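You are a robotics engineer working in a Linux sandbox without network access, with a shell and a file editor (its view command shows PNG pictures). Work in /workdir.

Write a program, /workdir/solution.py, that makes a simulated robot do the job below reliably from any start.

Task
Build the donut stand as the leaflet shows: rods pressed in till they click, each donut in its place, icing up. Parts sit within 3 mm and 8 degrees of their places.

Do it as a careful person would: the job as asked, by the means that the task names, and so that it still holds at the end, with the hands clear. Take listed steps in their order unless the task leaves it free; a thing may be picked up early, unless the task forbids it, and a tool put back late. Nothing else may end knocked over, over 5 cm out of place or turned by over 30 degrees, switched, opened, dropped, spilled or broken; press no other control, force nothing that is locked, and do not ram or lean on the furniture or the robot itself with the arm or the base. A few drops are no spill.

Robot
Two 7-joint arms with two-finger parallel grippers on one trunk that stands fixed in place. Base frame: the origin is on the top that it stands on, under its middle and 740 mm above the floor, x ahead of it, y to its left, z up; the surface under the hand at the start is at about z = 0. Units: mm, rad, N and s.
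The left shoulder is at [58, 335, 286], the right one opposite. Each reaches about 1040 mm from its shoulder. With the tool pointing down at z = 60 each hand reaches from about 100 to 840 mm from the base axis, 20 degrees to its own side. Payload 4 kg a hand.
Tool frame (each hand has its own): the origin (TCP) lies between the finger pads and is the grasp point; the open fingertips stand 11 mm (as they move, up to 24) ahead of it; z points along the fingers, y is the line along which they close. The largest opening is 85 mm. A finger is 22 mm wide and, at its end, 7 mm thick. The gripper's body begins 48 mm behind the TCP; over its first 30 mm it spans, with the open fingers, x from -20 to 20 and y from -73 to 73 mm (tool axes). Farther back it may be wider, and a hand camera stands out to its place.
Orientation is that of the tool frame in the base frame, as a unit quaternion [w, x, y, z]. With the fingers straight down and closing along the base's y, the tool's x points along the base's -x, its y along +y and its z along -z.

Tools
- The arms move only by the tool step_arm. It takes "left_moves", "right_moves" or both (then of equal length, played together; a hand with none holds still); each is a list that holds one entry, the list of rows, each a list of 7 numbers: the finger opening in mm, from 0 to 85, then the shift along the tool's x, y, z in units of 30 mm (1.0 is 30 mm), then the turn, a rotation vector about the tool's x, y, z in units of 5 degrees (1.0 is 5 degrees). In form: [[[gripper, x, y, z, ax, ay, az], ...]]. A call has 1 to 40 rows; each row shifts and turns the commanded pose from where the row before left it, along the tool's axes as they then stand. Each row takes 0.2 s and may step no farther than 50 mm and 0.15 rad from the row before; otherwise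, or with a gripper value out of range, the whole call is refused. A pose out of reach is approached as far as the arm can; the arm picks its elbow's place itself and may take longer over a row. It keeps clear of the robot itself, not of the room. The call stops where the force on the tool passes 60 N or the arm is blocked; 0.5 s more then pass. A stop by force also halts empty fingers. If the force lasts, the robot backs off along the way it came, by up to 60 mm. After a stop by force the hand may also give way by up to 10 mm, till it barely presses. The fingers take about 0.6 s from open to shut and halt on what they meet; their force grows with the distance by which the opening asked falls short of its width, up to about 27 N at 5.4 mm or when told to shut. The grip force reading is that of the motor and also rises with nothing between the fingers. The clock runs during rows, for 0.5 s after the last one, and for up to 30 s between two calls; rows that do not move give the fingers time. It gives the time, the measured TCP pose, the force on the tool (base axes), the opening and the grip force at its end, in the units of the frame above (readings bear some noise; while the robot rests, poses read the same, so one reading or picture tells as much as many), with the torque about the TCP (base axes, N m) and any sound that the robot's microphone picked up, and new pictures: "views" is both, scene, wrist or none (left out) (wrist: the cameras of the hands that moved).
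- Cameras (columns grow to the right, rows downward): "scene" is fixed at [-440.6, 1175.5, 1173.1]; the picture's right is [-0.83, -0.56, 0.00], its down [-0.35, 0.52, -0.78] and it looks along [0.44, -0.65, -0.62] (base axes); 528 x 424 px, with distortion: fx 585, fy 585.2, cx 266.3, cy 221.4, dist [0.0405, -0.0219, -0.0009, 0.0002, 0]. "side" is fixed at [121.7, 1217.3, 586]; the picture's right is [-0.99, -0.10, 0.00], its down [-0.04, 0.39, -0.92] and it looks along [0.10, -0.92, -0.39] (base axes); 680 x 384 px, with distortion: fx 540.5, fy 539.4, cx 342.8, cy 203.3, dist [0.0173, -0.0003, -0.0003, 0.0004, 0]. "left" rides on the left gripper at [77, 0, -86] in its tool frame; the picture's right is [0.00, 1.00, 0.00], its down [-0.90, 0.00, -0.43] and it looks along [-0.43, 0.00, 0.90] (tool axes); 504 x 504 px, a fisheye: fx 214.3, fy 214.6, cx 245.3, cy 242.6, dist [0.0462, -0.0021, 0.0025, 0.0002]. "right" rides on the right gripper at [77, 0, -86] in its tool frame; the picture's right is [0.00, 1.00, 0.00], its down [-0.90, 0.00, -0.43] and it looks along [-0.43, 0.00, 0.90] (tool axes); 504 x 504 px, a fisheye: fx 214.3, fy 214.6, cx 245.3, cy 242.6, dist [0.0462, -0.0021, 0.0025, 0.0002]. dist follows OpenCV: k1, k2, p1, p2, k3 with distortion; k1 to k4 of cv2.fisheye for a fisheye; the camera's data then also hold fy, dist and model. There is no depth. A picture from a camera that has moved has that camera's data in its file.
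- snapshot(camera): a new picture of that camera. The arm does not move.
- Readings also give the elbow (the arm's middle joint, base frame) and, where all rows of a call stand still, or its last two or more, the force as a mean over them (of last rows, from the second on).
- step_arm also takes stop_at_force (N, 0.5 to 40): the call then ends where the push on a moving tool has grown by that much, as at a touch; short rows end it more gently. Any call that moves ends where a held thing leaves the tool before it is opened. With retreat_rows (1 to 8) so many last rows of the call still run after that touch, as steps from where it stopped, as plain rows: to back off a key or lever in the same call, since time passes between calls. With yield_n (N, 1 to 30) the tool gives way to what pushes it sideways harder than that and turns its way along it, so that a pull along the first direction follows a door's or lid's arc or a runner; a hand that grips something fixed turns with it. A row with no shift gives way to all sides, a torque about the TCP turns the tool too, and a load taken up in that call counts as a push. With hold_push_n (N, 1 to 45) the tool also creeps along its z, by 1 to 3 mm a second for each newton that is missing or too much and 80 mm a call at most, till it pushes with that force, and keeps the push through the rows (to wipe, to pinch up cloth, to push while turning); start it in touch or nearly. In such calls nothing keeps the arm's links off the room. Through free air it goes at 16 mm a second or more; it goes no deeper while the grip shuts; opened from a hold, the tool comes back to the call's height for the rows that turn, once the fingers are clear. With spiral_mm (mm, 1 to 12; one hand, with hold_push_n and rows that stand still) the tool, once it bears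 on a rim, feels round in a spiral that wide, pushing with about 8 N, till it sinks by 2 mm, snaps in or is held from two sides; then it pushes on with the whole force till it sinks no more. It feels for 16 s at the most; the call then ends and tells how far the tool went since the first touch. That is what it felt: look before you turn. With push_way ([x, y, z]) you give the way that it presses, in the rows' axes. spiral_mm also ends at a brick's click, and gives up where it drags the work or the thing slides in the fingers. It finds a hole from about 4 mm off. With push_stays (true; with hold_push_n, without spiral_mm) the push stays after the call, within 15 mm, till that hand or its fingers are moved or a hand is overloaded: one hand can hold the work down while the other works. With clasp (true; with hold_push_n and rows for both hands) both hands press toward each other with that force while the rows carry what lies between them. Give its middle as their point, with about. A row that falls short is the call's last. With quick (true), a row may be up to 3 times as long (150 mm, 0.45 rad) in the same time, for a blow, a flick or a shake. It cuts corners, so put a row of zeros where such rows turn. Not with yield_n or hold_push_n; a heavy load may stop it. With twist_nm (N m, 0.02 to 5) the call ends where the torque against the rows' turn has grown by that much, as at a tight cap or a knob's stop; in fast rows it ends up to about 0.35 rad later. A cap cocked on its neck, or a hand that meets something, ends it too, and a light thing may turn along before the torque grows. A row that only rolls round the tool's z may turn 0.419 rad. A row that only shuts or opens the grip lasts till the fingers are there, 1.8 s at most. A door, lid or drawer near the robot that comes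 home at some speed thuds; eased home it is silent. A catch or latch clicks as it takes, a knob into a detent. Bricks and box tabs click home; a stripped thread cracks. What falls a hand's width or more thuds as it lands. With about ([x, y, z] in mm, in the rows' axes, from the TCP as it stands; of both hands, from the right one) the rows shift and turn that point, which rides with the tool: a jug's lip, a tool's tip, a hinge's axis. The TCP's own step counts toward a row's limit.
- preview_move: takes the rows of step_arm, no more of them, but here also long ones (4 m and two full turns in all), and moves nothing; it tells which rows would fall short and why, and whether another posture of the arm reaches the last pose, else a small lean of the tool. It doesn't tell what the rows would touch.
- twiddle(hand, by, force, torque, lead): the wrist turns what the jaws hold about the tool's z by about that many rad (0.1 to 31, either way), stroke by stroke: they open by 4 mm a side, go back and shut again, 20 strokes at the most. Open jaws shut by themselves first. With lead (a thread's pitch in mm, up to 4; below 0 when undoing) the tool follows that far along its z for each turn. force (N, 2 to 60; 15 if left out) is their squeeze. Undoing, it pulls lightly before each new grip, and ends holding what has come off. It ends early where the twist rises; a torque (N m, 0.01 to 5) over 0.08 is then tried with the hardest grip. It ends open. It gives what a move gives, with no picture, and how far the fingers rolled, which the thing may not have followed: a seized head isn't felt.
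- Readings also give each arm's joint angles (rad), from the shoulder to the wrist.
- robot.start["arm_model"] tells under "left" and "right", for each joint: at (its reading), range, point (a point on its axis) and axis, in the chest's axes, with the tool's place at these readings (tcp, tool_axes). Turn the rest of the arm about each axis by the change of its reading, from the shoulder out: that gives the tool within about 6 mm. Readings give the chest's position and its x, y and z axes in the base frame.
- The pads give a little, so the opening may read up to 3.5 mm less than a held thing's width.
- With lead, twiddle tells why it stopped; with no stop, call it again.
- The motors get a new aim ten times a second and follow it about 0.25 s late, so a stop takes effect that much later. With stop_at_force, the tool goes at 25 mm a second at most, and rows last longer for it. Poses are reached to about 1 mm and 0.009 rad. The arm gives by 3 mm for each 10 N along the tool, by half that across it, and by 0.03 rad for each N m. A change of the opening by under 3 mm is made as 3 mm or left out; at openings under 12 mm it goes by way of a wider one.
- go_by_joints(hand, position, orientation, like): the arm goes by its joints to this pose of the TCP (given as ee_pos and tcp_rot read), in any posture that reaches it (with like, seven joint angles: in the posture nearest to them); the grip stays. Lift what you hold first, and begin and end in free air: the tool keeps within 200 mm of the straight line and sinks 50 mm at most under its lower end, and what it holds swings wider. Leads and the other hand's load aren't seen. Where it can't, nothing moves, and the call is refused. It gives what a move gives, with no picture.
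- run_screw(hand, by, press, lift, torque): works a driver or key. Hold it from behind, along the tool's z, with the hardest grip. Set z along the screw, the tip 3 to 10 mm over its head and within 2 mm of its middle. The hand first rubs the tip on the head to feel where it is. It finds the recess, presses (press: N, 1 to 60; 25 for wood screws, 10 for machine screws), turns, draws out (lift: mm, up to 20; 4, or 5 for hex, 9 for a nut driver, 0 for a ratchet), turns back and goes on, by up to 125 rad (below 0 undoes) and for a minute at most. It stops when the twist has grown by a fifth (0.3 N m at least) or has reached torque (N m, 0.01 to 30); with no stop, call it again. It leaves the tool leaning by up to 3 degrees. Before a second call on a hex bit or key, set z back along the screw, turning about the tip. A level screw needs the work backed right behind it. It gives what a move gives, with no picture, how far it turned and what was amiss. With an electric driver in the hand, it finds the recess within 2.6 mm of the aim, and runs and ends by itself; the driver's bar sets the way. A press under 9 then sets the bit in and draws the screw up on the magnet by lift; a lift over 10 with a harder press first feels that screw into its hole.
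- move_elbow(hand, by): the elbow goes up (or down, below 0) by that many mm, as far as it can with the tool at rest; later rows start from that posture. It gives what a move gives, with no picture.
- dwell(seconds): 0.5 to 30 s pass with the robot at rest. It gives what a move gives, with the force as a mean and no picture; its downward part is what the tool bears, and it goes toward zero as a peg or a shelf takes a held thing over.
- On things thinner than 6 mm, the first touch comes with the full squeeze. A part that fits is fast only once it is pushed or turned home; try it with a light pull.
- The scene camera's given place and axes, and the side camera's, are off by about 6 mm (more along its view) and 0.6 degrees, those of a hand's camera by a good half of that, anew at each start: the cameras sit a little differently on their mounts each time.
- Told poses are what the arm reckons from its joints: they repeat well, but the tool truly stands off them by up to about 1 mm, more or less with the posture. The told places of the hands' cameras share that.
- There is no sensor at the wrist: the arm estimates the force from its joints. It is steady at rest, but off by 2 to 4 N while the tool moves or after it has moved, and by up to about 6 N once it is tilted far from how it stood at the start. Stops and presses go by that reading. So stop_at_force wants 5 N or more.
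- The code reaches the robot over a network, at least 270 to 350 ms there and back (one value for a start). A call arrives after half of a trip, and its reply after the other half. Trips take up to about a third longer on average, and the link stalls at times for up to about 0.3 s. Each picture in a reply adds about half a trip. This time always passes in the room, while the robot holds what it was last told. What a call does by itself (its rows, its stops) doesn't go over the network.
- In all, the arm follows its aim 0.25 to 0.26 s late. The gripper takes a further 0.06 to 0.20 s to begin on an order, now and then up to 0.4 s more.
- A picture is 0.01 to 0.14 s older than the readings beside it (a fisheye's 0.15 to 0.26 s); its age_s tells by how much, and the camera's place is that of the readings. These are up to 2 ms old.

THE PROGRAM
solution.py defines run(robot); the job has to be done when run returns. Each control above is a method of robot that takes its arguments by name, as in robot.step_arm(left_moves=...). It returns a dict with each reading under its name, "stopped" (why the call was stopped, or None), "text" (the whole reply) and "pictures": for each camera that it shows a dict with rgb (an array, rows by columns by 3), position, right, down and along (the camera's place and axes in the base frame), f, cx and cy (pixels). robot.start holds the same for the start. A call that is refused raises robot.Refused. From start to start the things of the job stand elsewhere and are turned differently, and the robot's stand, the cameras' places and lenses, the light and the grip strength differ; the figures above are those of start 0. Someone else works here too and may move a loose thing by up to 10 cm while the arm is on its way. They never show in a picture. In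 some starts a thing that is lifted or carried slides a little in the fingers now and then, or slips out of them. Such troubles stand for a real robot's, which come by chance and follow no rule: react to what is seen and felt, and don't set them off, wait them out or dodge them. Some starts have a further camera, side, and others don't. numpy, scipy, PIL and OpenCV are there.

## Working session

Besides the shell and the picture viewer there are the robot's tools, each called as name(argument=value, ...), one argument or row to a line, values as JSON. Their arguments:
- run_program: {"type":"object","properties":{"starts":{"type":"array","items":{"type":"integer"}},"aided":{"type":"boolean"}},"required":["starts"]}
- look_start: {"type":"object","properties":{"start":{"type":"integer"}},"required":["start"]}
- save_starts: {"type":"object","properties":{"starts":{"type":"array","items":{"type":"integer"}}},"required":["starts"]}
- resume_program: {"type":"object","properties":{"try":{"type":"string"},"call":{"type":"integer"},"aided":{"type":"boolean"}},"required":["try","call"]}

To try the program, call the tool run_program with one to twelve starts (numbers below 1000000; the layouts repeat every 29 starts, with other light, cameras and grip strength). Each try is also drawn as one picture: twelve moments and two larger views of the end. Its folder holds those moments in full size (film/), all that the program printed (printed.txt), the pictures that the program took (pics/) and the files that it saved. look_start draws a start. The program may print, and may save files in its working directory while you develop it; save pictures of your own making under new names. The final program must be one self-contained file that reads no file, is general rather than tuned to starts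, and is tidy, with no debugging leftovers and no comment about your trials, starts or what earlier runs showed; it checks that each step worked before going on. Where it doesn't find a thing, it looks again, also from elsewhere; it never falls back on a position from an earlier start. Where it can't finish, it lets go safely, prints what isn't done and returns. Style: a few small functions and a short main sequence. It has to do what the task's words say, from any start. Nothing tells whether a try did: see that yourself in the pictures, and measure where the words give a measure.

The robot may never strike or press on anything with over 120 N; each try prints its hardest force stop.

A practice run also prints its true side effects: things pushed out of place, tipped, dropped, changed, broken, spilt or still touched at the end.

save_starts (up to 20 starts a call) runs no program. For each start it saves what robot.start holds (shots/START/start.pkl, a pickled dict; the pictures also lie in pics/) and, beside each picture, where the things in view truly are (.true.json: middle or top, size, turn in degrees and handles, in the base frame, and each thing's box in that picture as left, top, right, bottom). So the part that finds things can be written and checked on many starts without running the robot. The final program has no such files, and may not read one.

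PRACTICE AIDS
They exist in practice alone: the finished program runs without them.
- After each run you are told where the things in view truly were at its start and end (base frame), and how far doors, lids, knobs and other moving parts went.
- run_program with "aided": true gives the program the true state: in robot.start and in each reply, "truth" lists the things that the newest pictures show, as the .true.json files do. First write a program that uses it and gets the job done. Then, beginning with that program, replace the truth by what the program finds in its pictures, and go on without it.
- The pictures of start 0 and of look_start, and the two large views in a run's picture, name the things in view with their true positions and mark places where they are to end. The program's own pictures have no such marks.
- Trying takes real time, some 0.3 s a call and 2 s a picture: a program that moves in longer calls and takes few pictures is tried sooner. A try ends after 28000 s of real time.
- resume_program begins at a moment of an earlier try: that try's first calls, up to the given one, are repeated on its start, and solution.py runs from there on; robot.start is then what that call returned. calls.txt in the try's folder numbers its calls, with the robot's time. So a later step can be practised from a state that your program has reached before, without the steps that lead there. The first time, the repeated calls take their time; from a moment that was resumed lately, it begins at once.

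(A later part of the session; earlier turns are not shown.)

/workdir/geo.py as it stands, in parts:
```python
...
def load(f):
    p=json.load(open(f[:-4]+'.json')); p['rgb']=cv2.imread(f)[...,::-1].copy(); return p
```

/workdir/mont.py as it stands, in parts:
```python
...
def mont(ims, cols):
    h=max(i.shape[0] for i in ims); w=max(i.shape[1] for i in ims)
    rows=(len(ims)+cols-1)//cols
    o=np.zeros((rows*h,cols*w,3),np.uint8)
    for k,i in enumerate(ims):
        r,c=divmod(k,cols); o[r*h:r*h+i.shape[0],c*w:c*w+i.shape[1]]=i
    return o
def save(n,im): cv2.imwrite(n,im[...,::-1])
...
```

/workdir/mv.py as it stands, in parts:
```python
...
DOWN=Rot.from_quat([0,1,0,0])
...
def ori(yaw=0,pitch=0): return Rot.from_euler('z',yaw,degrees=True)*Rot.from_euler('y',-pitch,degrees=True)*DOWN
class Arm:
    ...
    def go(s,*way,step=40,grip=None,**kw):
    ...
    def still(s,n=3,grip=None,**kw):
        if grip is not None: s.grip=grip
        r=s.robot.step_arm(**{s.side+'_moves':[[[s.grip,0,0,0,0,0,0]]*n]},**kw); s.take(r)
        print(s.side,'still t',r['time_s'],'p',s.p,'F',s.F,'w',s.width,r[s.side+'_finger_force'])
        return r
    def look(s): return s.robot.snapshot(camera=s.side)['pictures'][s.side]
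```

View /workdir/v/t0.png

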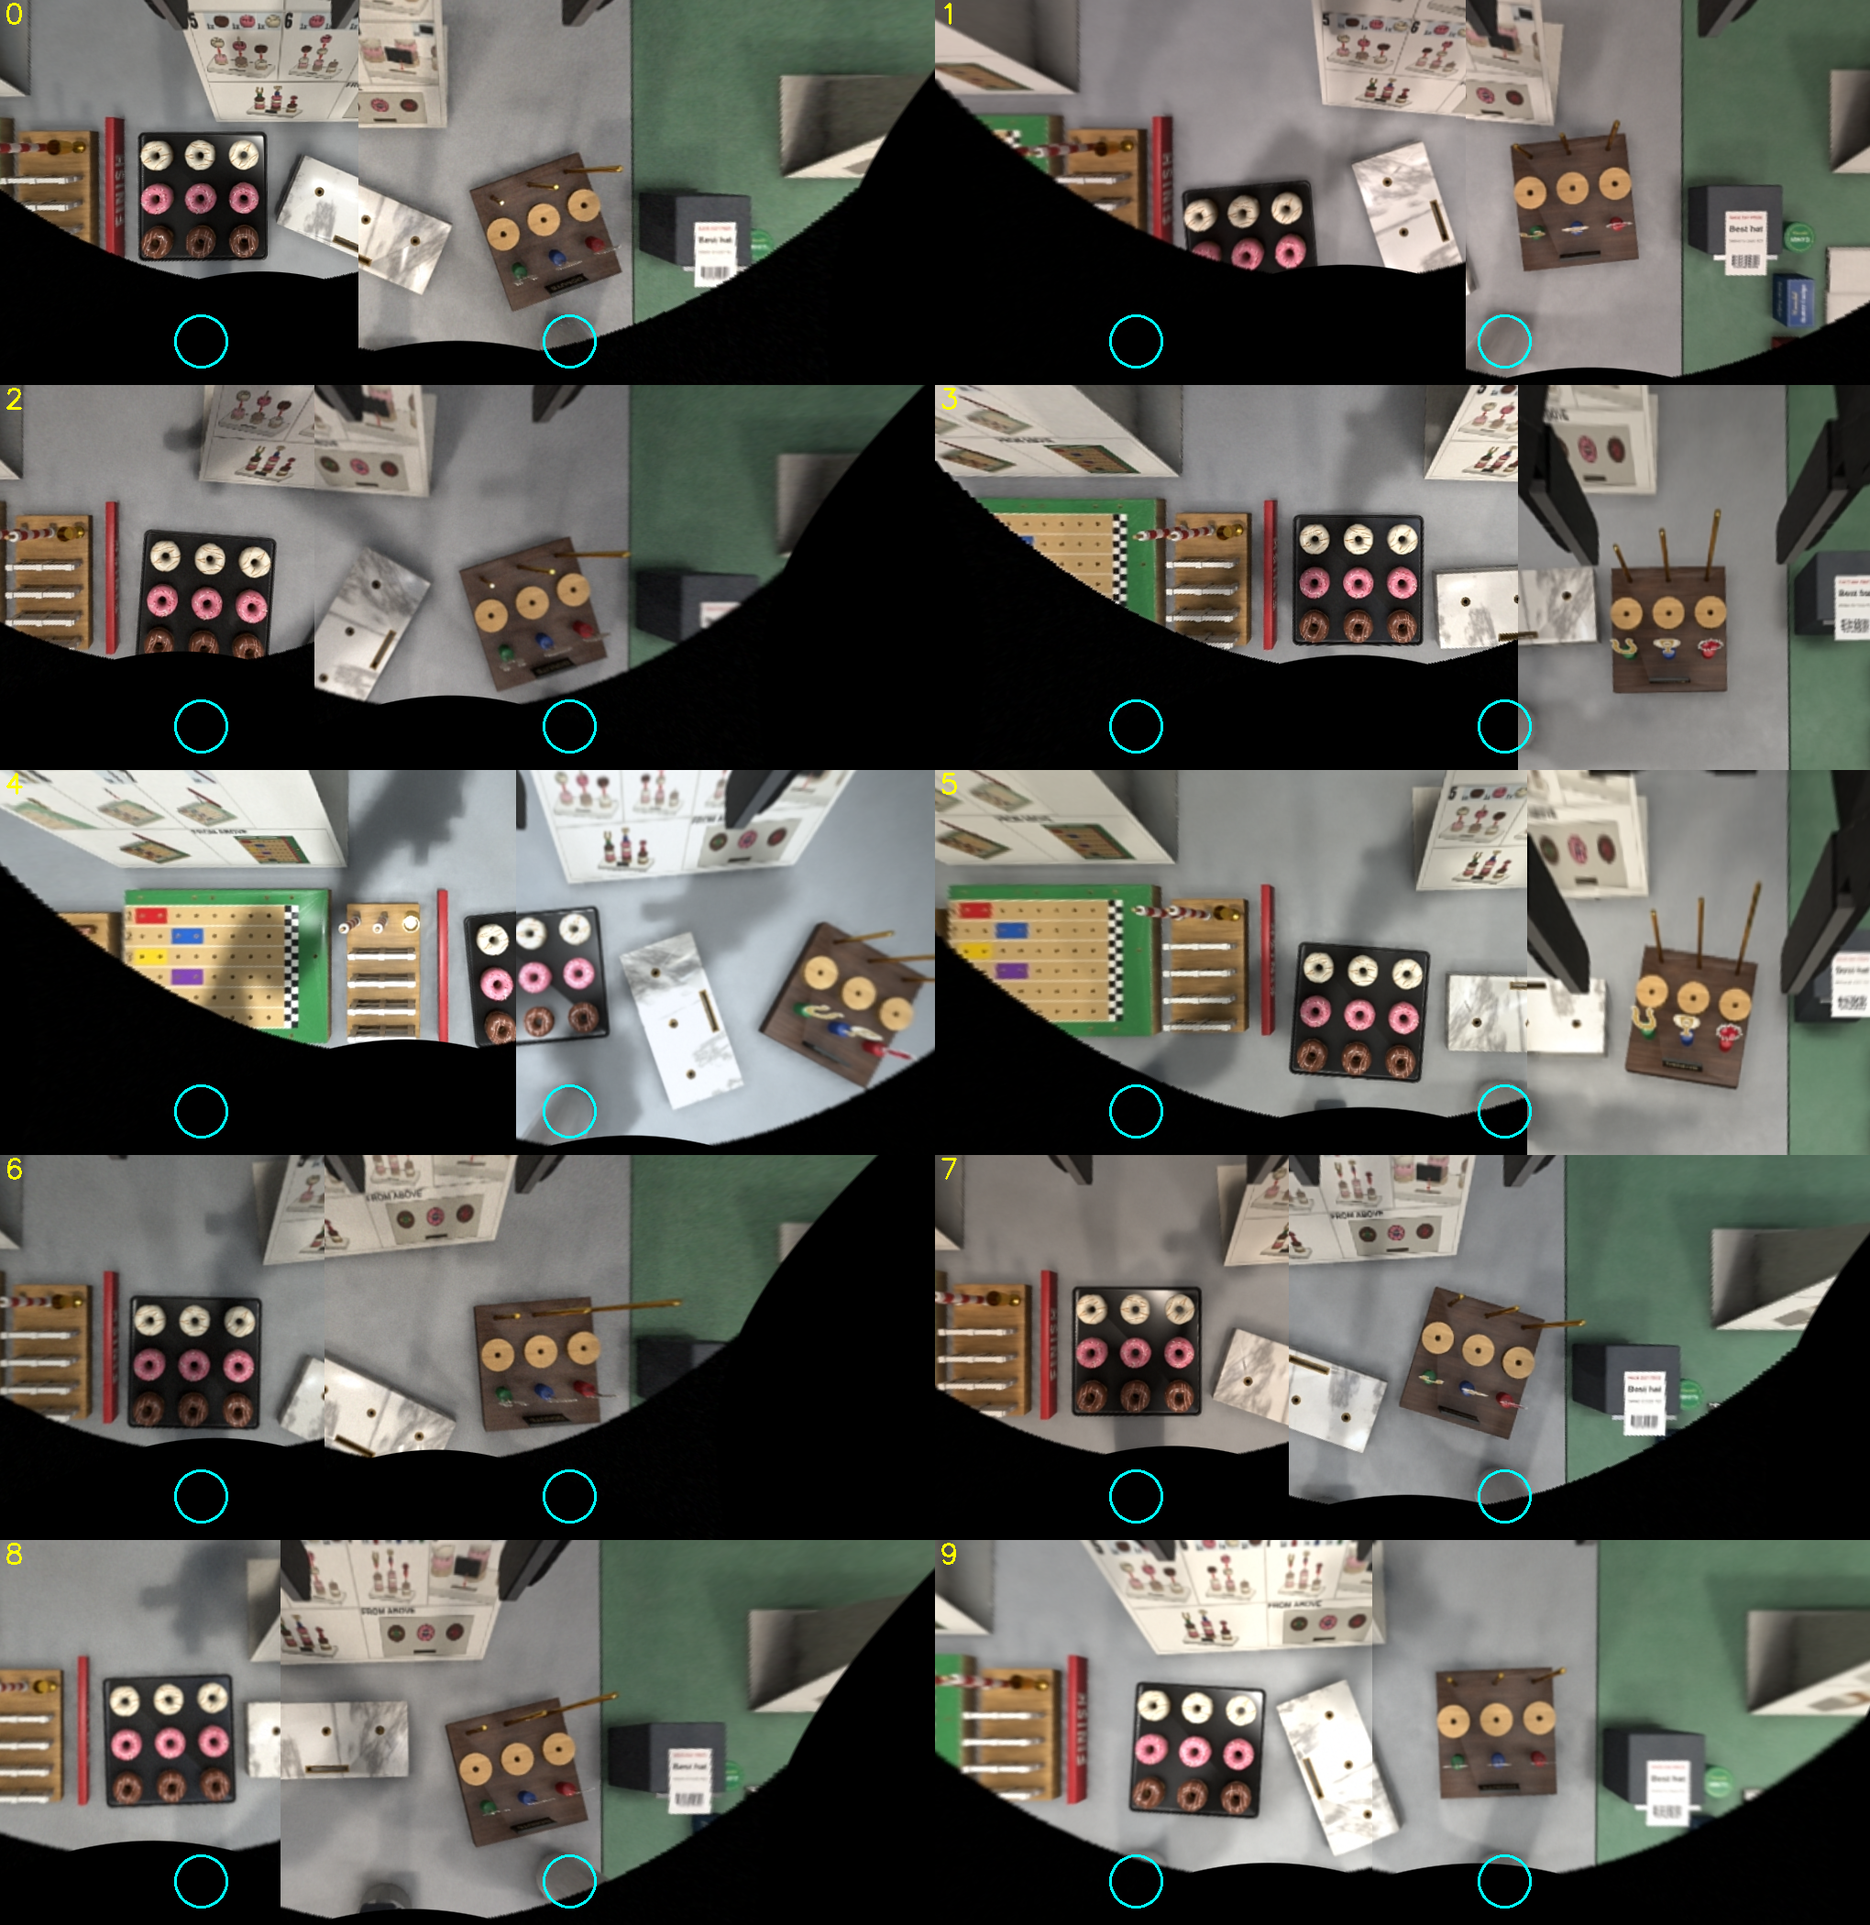

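View /workdir/v/t10.png

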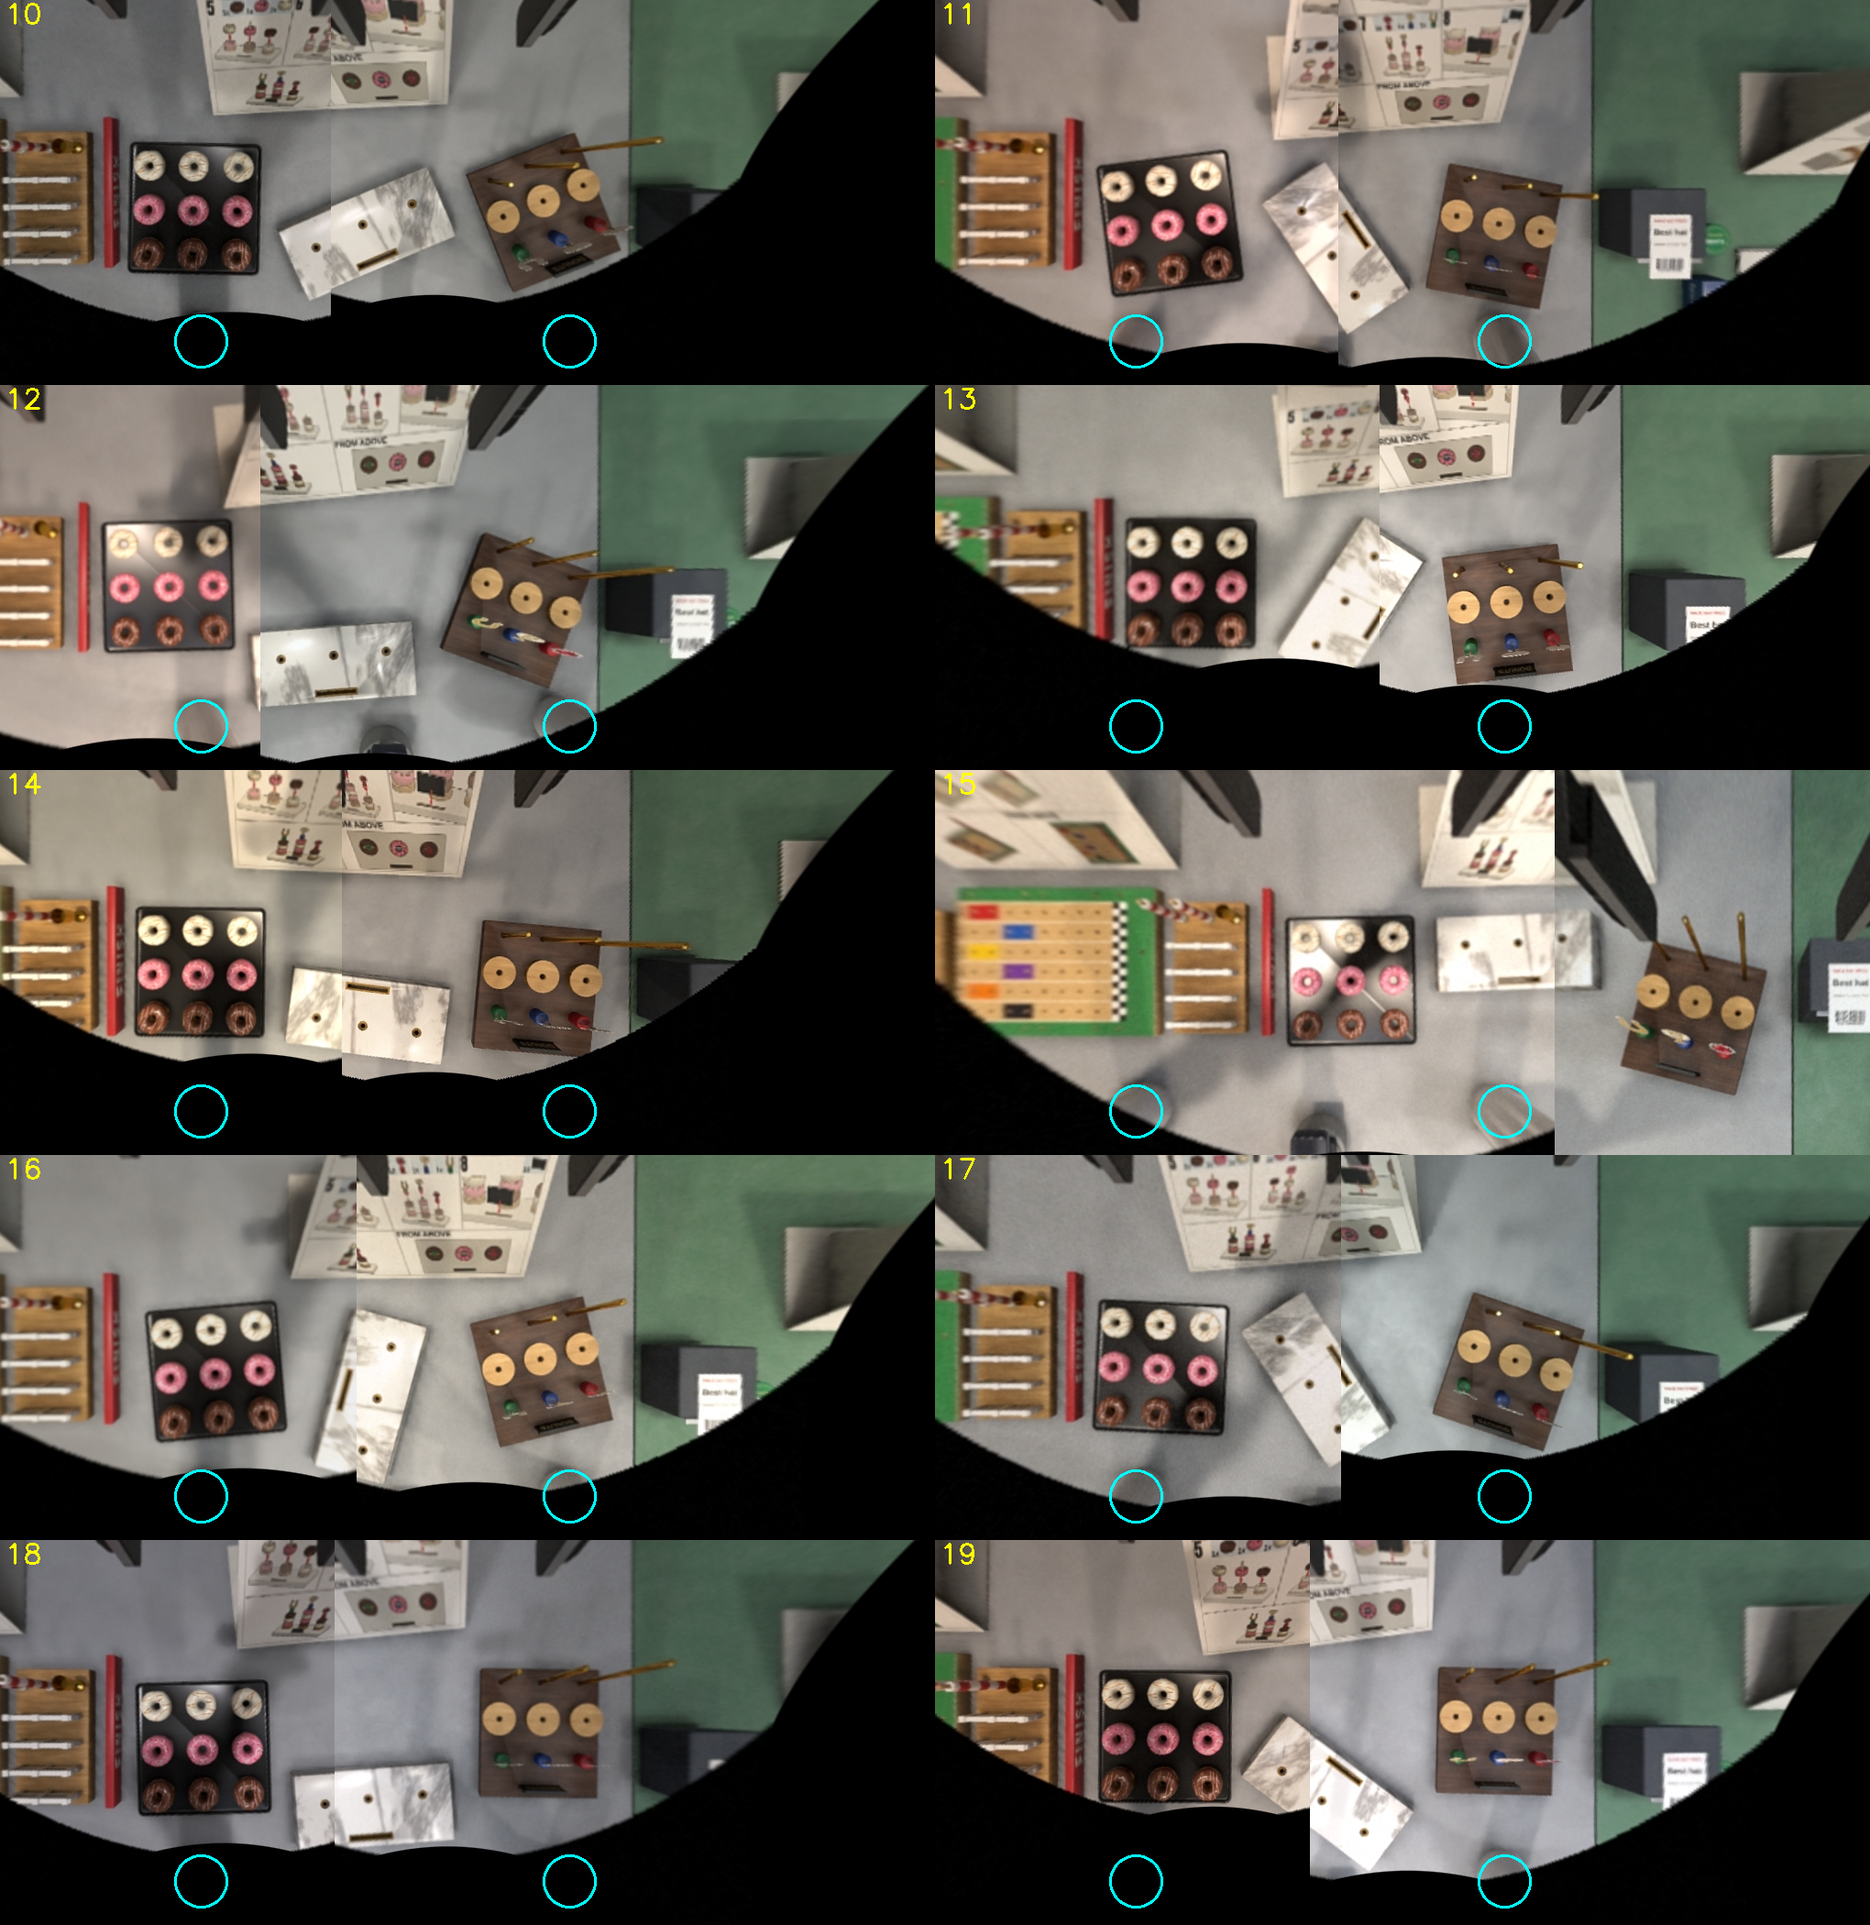

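View /workdir/v/t20.png

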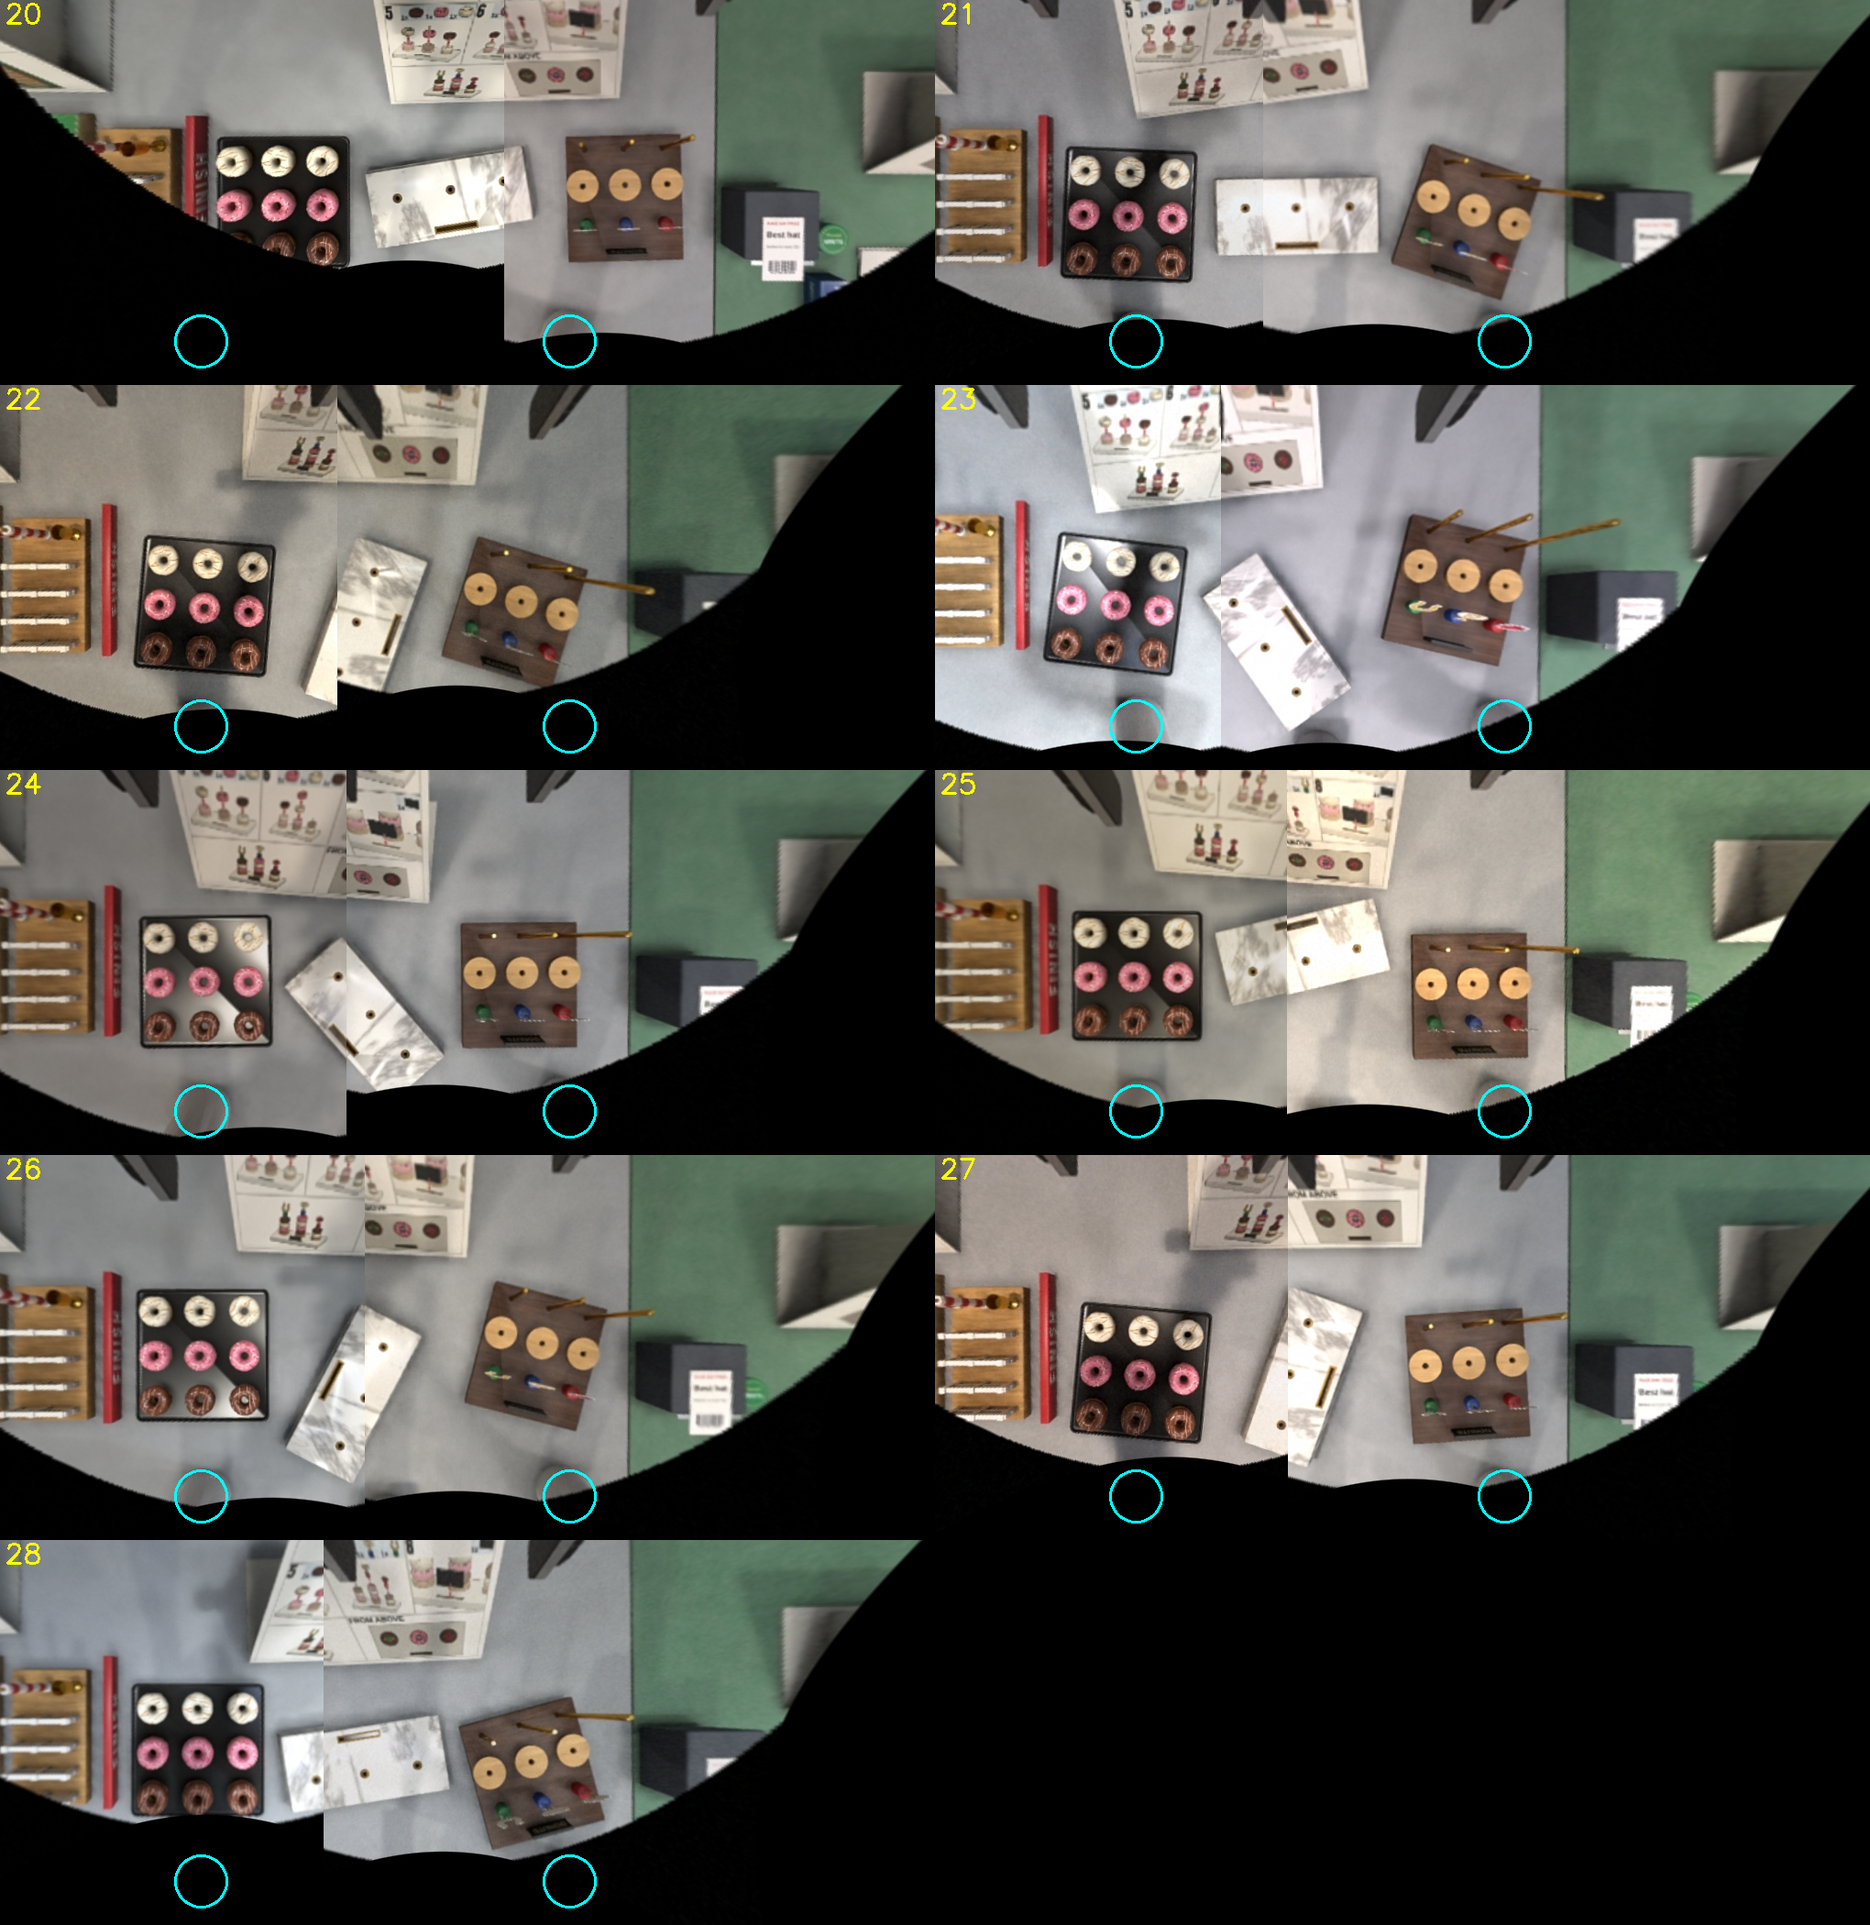

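```bash
cd /workdir; cat mv.py > solution.py; cat >> solution.py <<'E'
import json
def run(robot):
    L=Arm(robot,'left'); R=Arm(robot,'right')
    L.go(((350,450,350),DOWN))
    def shot(A,p,O):
        A.go((p,O)); A.still(1); r=robot.snapshot(camera=A.side)
        print('TRUTH',[ (t['name'],t['centre'],t['size'],t['yaw'],t['foot_top_z']) for t in r.get('truth',{}).get('things',[]) ] if isinstance(r.get('truth'),dict) else [(t['name'],t['centre'],t['size'],t['yaw'],t['foot_top_z']) for t in r.get('truth',[]) if 'donut' not in t['name']])
    for yaw in (0,60,120):
        shot(R,(300,-280,230),ori(yaw))
    R.go(((300,-100,230),ori(60)))
    shot(R,(300,-130,90),ori(-60,20))
    R.go(((300,-50,200),ori(-40)))
    for yaw in (-60,0,60,120):
        shot(R,(279,38,80),ori(yaw))
    shot(R,(279,38,45),ori(67))
    R.go(((300,-100,260),ori(0)))
    for g in (60,40,20,0):
        R.still(5,grip=g); R.look()
    shot(L,(320,335,120),ori(0))
    shot(L,(320,335,60),ori(0))
    shot(L,(320,335,60),ori(-45))
    shot(L,(320,335,200),ori(-45))
E
```

```text
(no output)
```

run_program(
  starts=[0],
  aided=true,
)

```text
start 0: the program ran to its end; ended at 67 s after 51 calls; force stops 0; side effects: none; picture: runs/004_start0/film.png
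truly, at the start (base frame, mm): marble base middle [279.0, 38.0, 12.0], turned -113.0 degrees; oak disc middle [269.0, -210.0, 26.0], turned -70.0 degrees; strawberry ring donut middle [320.0, 414.0, 18.0], turned -129.0 degrees; vanilla ring donut middle [399.0, 414.0, 18.0], turned -82.0 degrees; chocolate ring donut middle [241.0, 414.0, 18.0], turned -35.0 degrees; horseshoe finial middle [205.0, -238.0, 52.0], turned -70.0 degrees; oak disc middle [294.0, -281.0, 26.0], turned -70.0 degrees; chocolate ring donut middle [241.0, 335.0, 18.0], turned 153.0 degrees; strawberry ring donut middle [320.0, 335.0, 18.0], turned -160.0 degrees; vanilla ring donut middle [399.0, 335.0, 18.0], turned -113.0 degrees; strawberry ring donut middle [320.0, 256.0, 18.0], turned -66.0 degrees; trophy finial middle [228.0, -304.0, 51.0], turned -70.0 degrees; oak disc middle [319.0, -351.0, 26.0], turned -70.0 degrees; vanilla ring donut middle [399.0, 256.0, 18.0], turned 122.0 degrees; chocolate ring donut middle [241.0, 256.0, 18.0], turned 169.0 degrees; rose finial middle [252.0, -370.0, 51.0], turned -70.0 degrees
truly, at the end (base frame, mm): marble base middle [279.0, 38.0, 12.0], turned -113.0 degrees; oak disc middle [269.0, -210.0, 26.0], turned -70.0 degrees; strawberry ring donut middle [320.0, 414.0, 18.0], turned -129.0 degrees; vanilla ring donut middle [399.0, 414.0, 18.0], turned -82.0 degrees; chocolate ring donut middle [241.0, 414.0, 18.0], turned -35.0 degrees; horseshoe finial middle [205.0, -238.0, 52.0], turned -70.0 degrees; oak disc middle [294.0, -281.0, 26.0], turned -70.0 degrees; chocolate ring donut middle [241.0, 335.0, 18.0], turned 153.0 degrees; strawberry ring donut middle [320.0, 335.0, 18.0], turned -160.0 degrees; vanilla ring donut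 middle [399.0, 335.0, 18.0], turned -113.0 degrees; strawberry ring donut middle [320.0, 256.0, 18.0], turned -66.0 degrees; trophy finial middle [228.0, -304.0, 51.0], turned -70.0 degrees; oak disc middle [319.0, -351.0, 26.0], turned -70.0 degrees; vanilla ring donut middle [399.0, 256.0, 18.0], turned 122.0 degrees; chocolate ring donut middle [241.0, 256.0, 18.0], turned 169.0 degrees; rose finial middle [252.0, -370.0, 51.0], turned -70.0 degrees
0]), ('trophy finial', [228.0, -304.0, 51.0], [42.0, 23.0, 62.0], -70.0, [20.0, 82.0]), ('oak disc', [319.0, -351.0, 26.0], [56.0, 53.0, 11.0], -70.0, [20.0, 31.0]), ('rose finial', [252.0, -370.0, 51.0], [42.0, 23.0, 61.0], -70.0, [20.0, 81.0])]
left t 58.6 p [319.5 334.2  59.7] err [-0.5 -0.8 -0.3] ang [-0.11 -0.11  0.  ] F [-0.8 -0.8  2.6] w 85.2 0.0
left still t 59.7 p [319.8 334.4  60.1] F [-0.8 -0.7  2.3] w 85.2 0.0
TRUTH [('marble base', [279.0, 38.0, 12.0], [290.0, 135.0, 24.0], -113.0, [0.0, 24.0]), ('oak disc', [269.0, -210.0, 26.0], [56.0, 53.0, 11.0], -70.0, [20.0, 31.0]), ('horseshoe finial', [205.0, -238.0, 52.0], [39.0, 23.0, 64.0], -70.0, [20.0, 85.0]), ('oak disc', [294.0, -281.0, 26.0], [56.0, 53.0, 11.0], -70.0, [20.0, 31.0]), ('trophy finial', [228.0, -304.0, 51.0], [42.0, 23.0, 62.0], -70.0, [20.0, 82.0]), ('oak disc', [319.0, -351.0, 26.0], [56.0, 53.0, 11.0], -70.0, [20.0, 31.0]), ('rose finial', [252.0, -370.0, 51.0], [42.0, 23.0, 61.0], -70.0, [20.0, 81.0])]
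left t 62.3 p [320.5 335.4  59.5] err [ 0.5  0.4 -0.5] ang [ 0.04  0.11 -0.18] F [ 0.6 -0.2 -0.4] w 85.2 0.1
left still t 63.3 p [320.4 335.3  59.4] F [ 0.6 -0.1 -0.4] w 85.2 0.0
TRUTH [('marble base', [279.0, 38.0, 12.0], [290.0, 135.0, 24.0], -113.0, [0.0, 24.0]), ('oak disc', [269.0, -210.0, 26.0], [56.0, 53.0, 11.0], -70.0, [20.0, 31.0]), ('horseshoe finial', [205.0, -238.0, 52.0], [39.0, 23.0, 64.0], -70.0, [20.0, 85.0]), ('oak disc', [294.0, -281.0, 26.0], [56.0, 53.0, 11.0], -70.0, [20.0, 31.0]), ('trophy finial', [228.0, -304.0, 51.0], [42.0, 23.0, 62.0], -70.0, [20.0, 82.0]), ('oak disc', [319.0, -351.0, 26.0], [56.0, 53.0, 11.0], -70.0, [20.0, 31.0]), ('rose finial', [252.0, -370.0, 51.0], [42.0, 23.0, 61.0], -70.0, [20.0, 81.0])]
left t 65.5 p [319.7 334.9 200.1] err [-0.3 -0.1  0.1] ang [ 0.11 -0.04  0.08] F [-1.4 -0.3 -1.2] w 85.2 0.1
left still t 66.5 p [319.5 334.9 199.8] F [-1.2 -0.3 -0.8] w 85.2 0.1
TRUTH [('marble base', [279.0, 38.0, 12.0], [290.0, 135.0, 24.0], -113.0, [0.0, 24.0]), ('oak disc', [269.0, -210.0, 26.0], [56.0, 53.0, 11.0], -70.0, [20.0, 31.0]), ('horseshoe finial', [205.0, -238.0, 52.0], [39.0, 23.0, 64.0], -70.0, [20.0, 85.0]), ('oak disc', [294.0, -281.0, 26.0], [56.0, 53.0, 11.0], -70.0, [20.0, 31.0]), ('trophy finial', [228.0, -304.0, 51.0], [42.0, 23.0, 62.0], -70.0, [20.0, 82.0]), ('oak disc', [319.0, -351.0, 26.0], [56.0, 53.0, 11.0], -70.0, [20.0, 31.0]), ('rose finial', [252.0, -370.0, 51.0], [42.0, 23.0, 61.0], -70.0, [20.0, 81.0])]
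```

```bash
cd /workdir; grep -v TRUTH runs/004_start0/printed.txt | grep -v still | cut -c1-150; grep -o "'[a-z ]*'" runs/004_start0/printed.txt | sort | uniq -c; ls runs/004_start0/pics/*.png | xargs -n1 basename | tr '\n' ' '; python3 -c "
from geo import *; from mont import *
import glob
fs=sorted(glob.glob('runs/004_start0/pics/*.png'))[4:]
ims=[load(f)['rgb'] for f in fs]
save('v/a.png',mont(ims[:12],4))
"
```

```text
left t 2.5 p [349.4 450.3 350.1] err [-0.6  0.3  0.1] ang [-0.11 -0.34 -0.11] F [ 0.2 -1.  -0.3] w 85.2 0.1
right t 4.6 p [ 300.4 -281.   230.3] err [ 0.4 -1.   0.3] ang [ 0.11 -0.34 -0.11] F [-0.7  0.2  0.3] w 85.2 0.0
right t 12.8 p [ 300.5 -279.9  229.7] err [ 0.5  0.1 -0.3] ang [ 0.06 -0.1   0.26] F [-1.3  0.   1. ] w 85.2 0.1
right t 16.7 p [ 299.3 -279.3  230. ] err [-0.7  0.7  0. ] ang [  0.11   0.2  -11.29] F [-1.4 -1.9  0.7] w 85.2 0.0
right t 20.7 p [300.2 -99.8 229.7] err [ 0.2  0.2 -0.3] ang [-0.26 -0.02  0.  ] F [-0.4 -2.2  1.1] w 85.2 0.0
right t 23.5 p [ 301.7 -116.5  151.5] err [ 1.7 13.5 61.5] ang [ 0.31 10.2  51.33] F [-2.5 -1.1 -0.8] w 85.2 0.2
right t 27.1 p [299.7 -50.  199.8] err [-0.3  0.  -0.2] ang [ 0.03 -0.25 -0.13] F [ 1.1 -0.4  1.1] w 85.2 0.1
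right t 28.2 p [299.5 -43.7 191.9] err [ 20.5 -81.7 111.9] ang [-0.06 -0.1  18.16] F [ 0.3 -1.1  1.6] w 85.2 0.1
right t 30.8 p [300.2 -43.5 190.9] err [ 21.2 -81.5 110.9] ang [  0.    -0.12 -41.84] F [-0.6 -1.   1.9] w 85.2 0.2
right t 33.5 p [300.3 -42.  190. ] err [ 21.3 -80.  110. ] ang [   0.68    0.39 -100.86] F [-0.4 -0.9  1.2] w 85.2 0.0
right t 36.1 p [300.6 -41.3 187.7] err [ 21.6 -79.3 107.7] ang [   0.48    0.83 -156.83] F [ 0.5 -2.6  0.4] w 85.2 0.0
right t 38.7 p [301.  -40.  187.2] err [ 22.  -78.  142.2] ang [   0.7     0.62 -102.89] F [ 0.5 -0.2  0.5] w 85.2 0.0
right t 42.1 p [ 300.3 -101.3  259.1] err [ 0.3 -1.3 -0.9] ang [ 0.69 -0.11 -0.23] F [-0.4  0.6  0.5] w 85.2 0.0
left t 55.8 p [319.3 335.1 120. ] err [-0.7  0.1  0. ] ang [0.34 0.46 0.  ] F [-0.2  0.9  2.8] w 85.2 0.1
left t 58.6 p [319.5 334.2  59.7] err [-0.5 -0.8 -0.3] ang [-0.11 -0.11  0.  ] F [-0.8 -0.8  2.6] w 85.2 0.0
left t 62.3 p [320.5 335.4  59.5] err [ 0.5  0.4 -0.5] ang [ 0.04  0.11 -0.18] F [ 0.6 -0.2 -0.4] w 85.2 0.1
left t 65.5 p [319.7 334.9 200.1] err [-0.3 -0.1  0.1] ang [ 0.11 -0.04  0.08] F [-1.4 -0.3 -1.2] w 85.2 0.1
     13 'horseshoe finial'
     13 'marble base'
     39 'oak disc'
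     13 'rose finial'
     13 'trophy finial'
000_left.png 000_right.png 000_scene.png 000_side.png 005_right.png 009_right.png 012_right.png 018_right.png 023_right.png 026_right.png 030_right.png 033_right.png 037_right.png 040_right.png 043_right.png 045_right.png 048_right.png 051_left.png 055_left.png 058_left.png 062_left.png 
```

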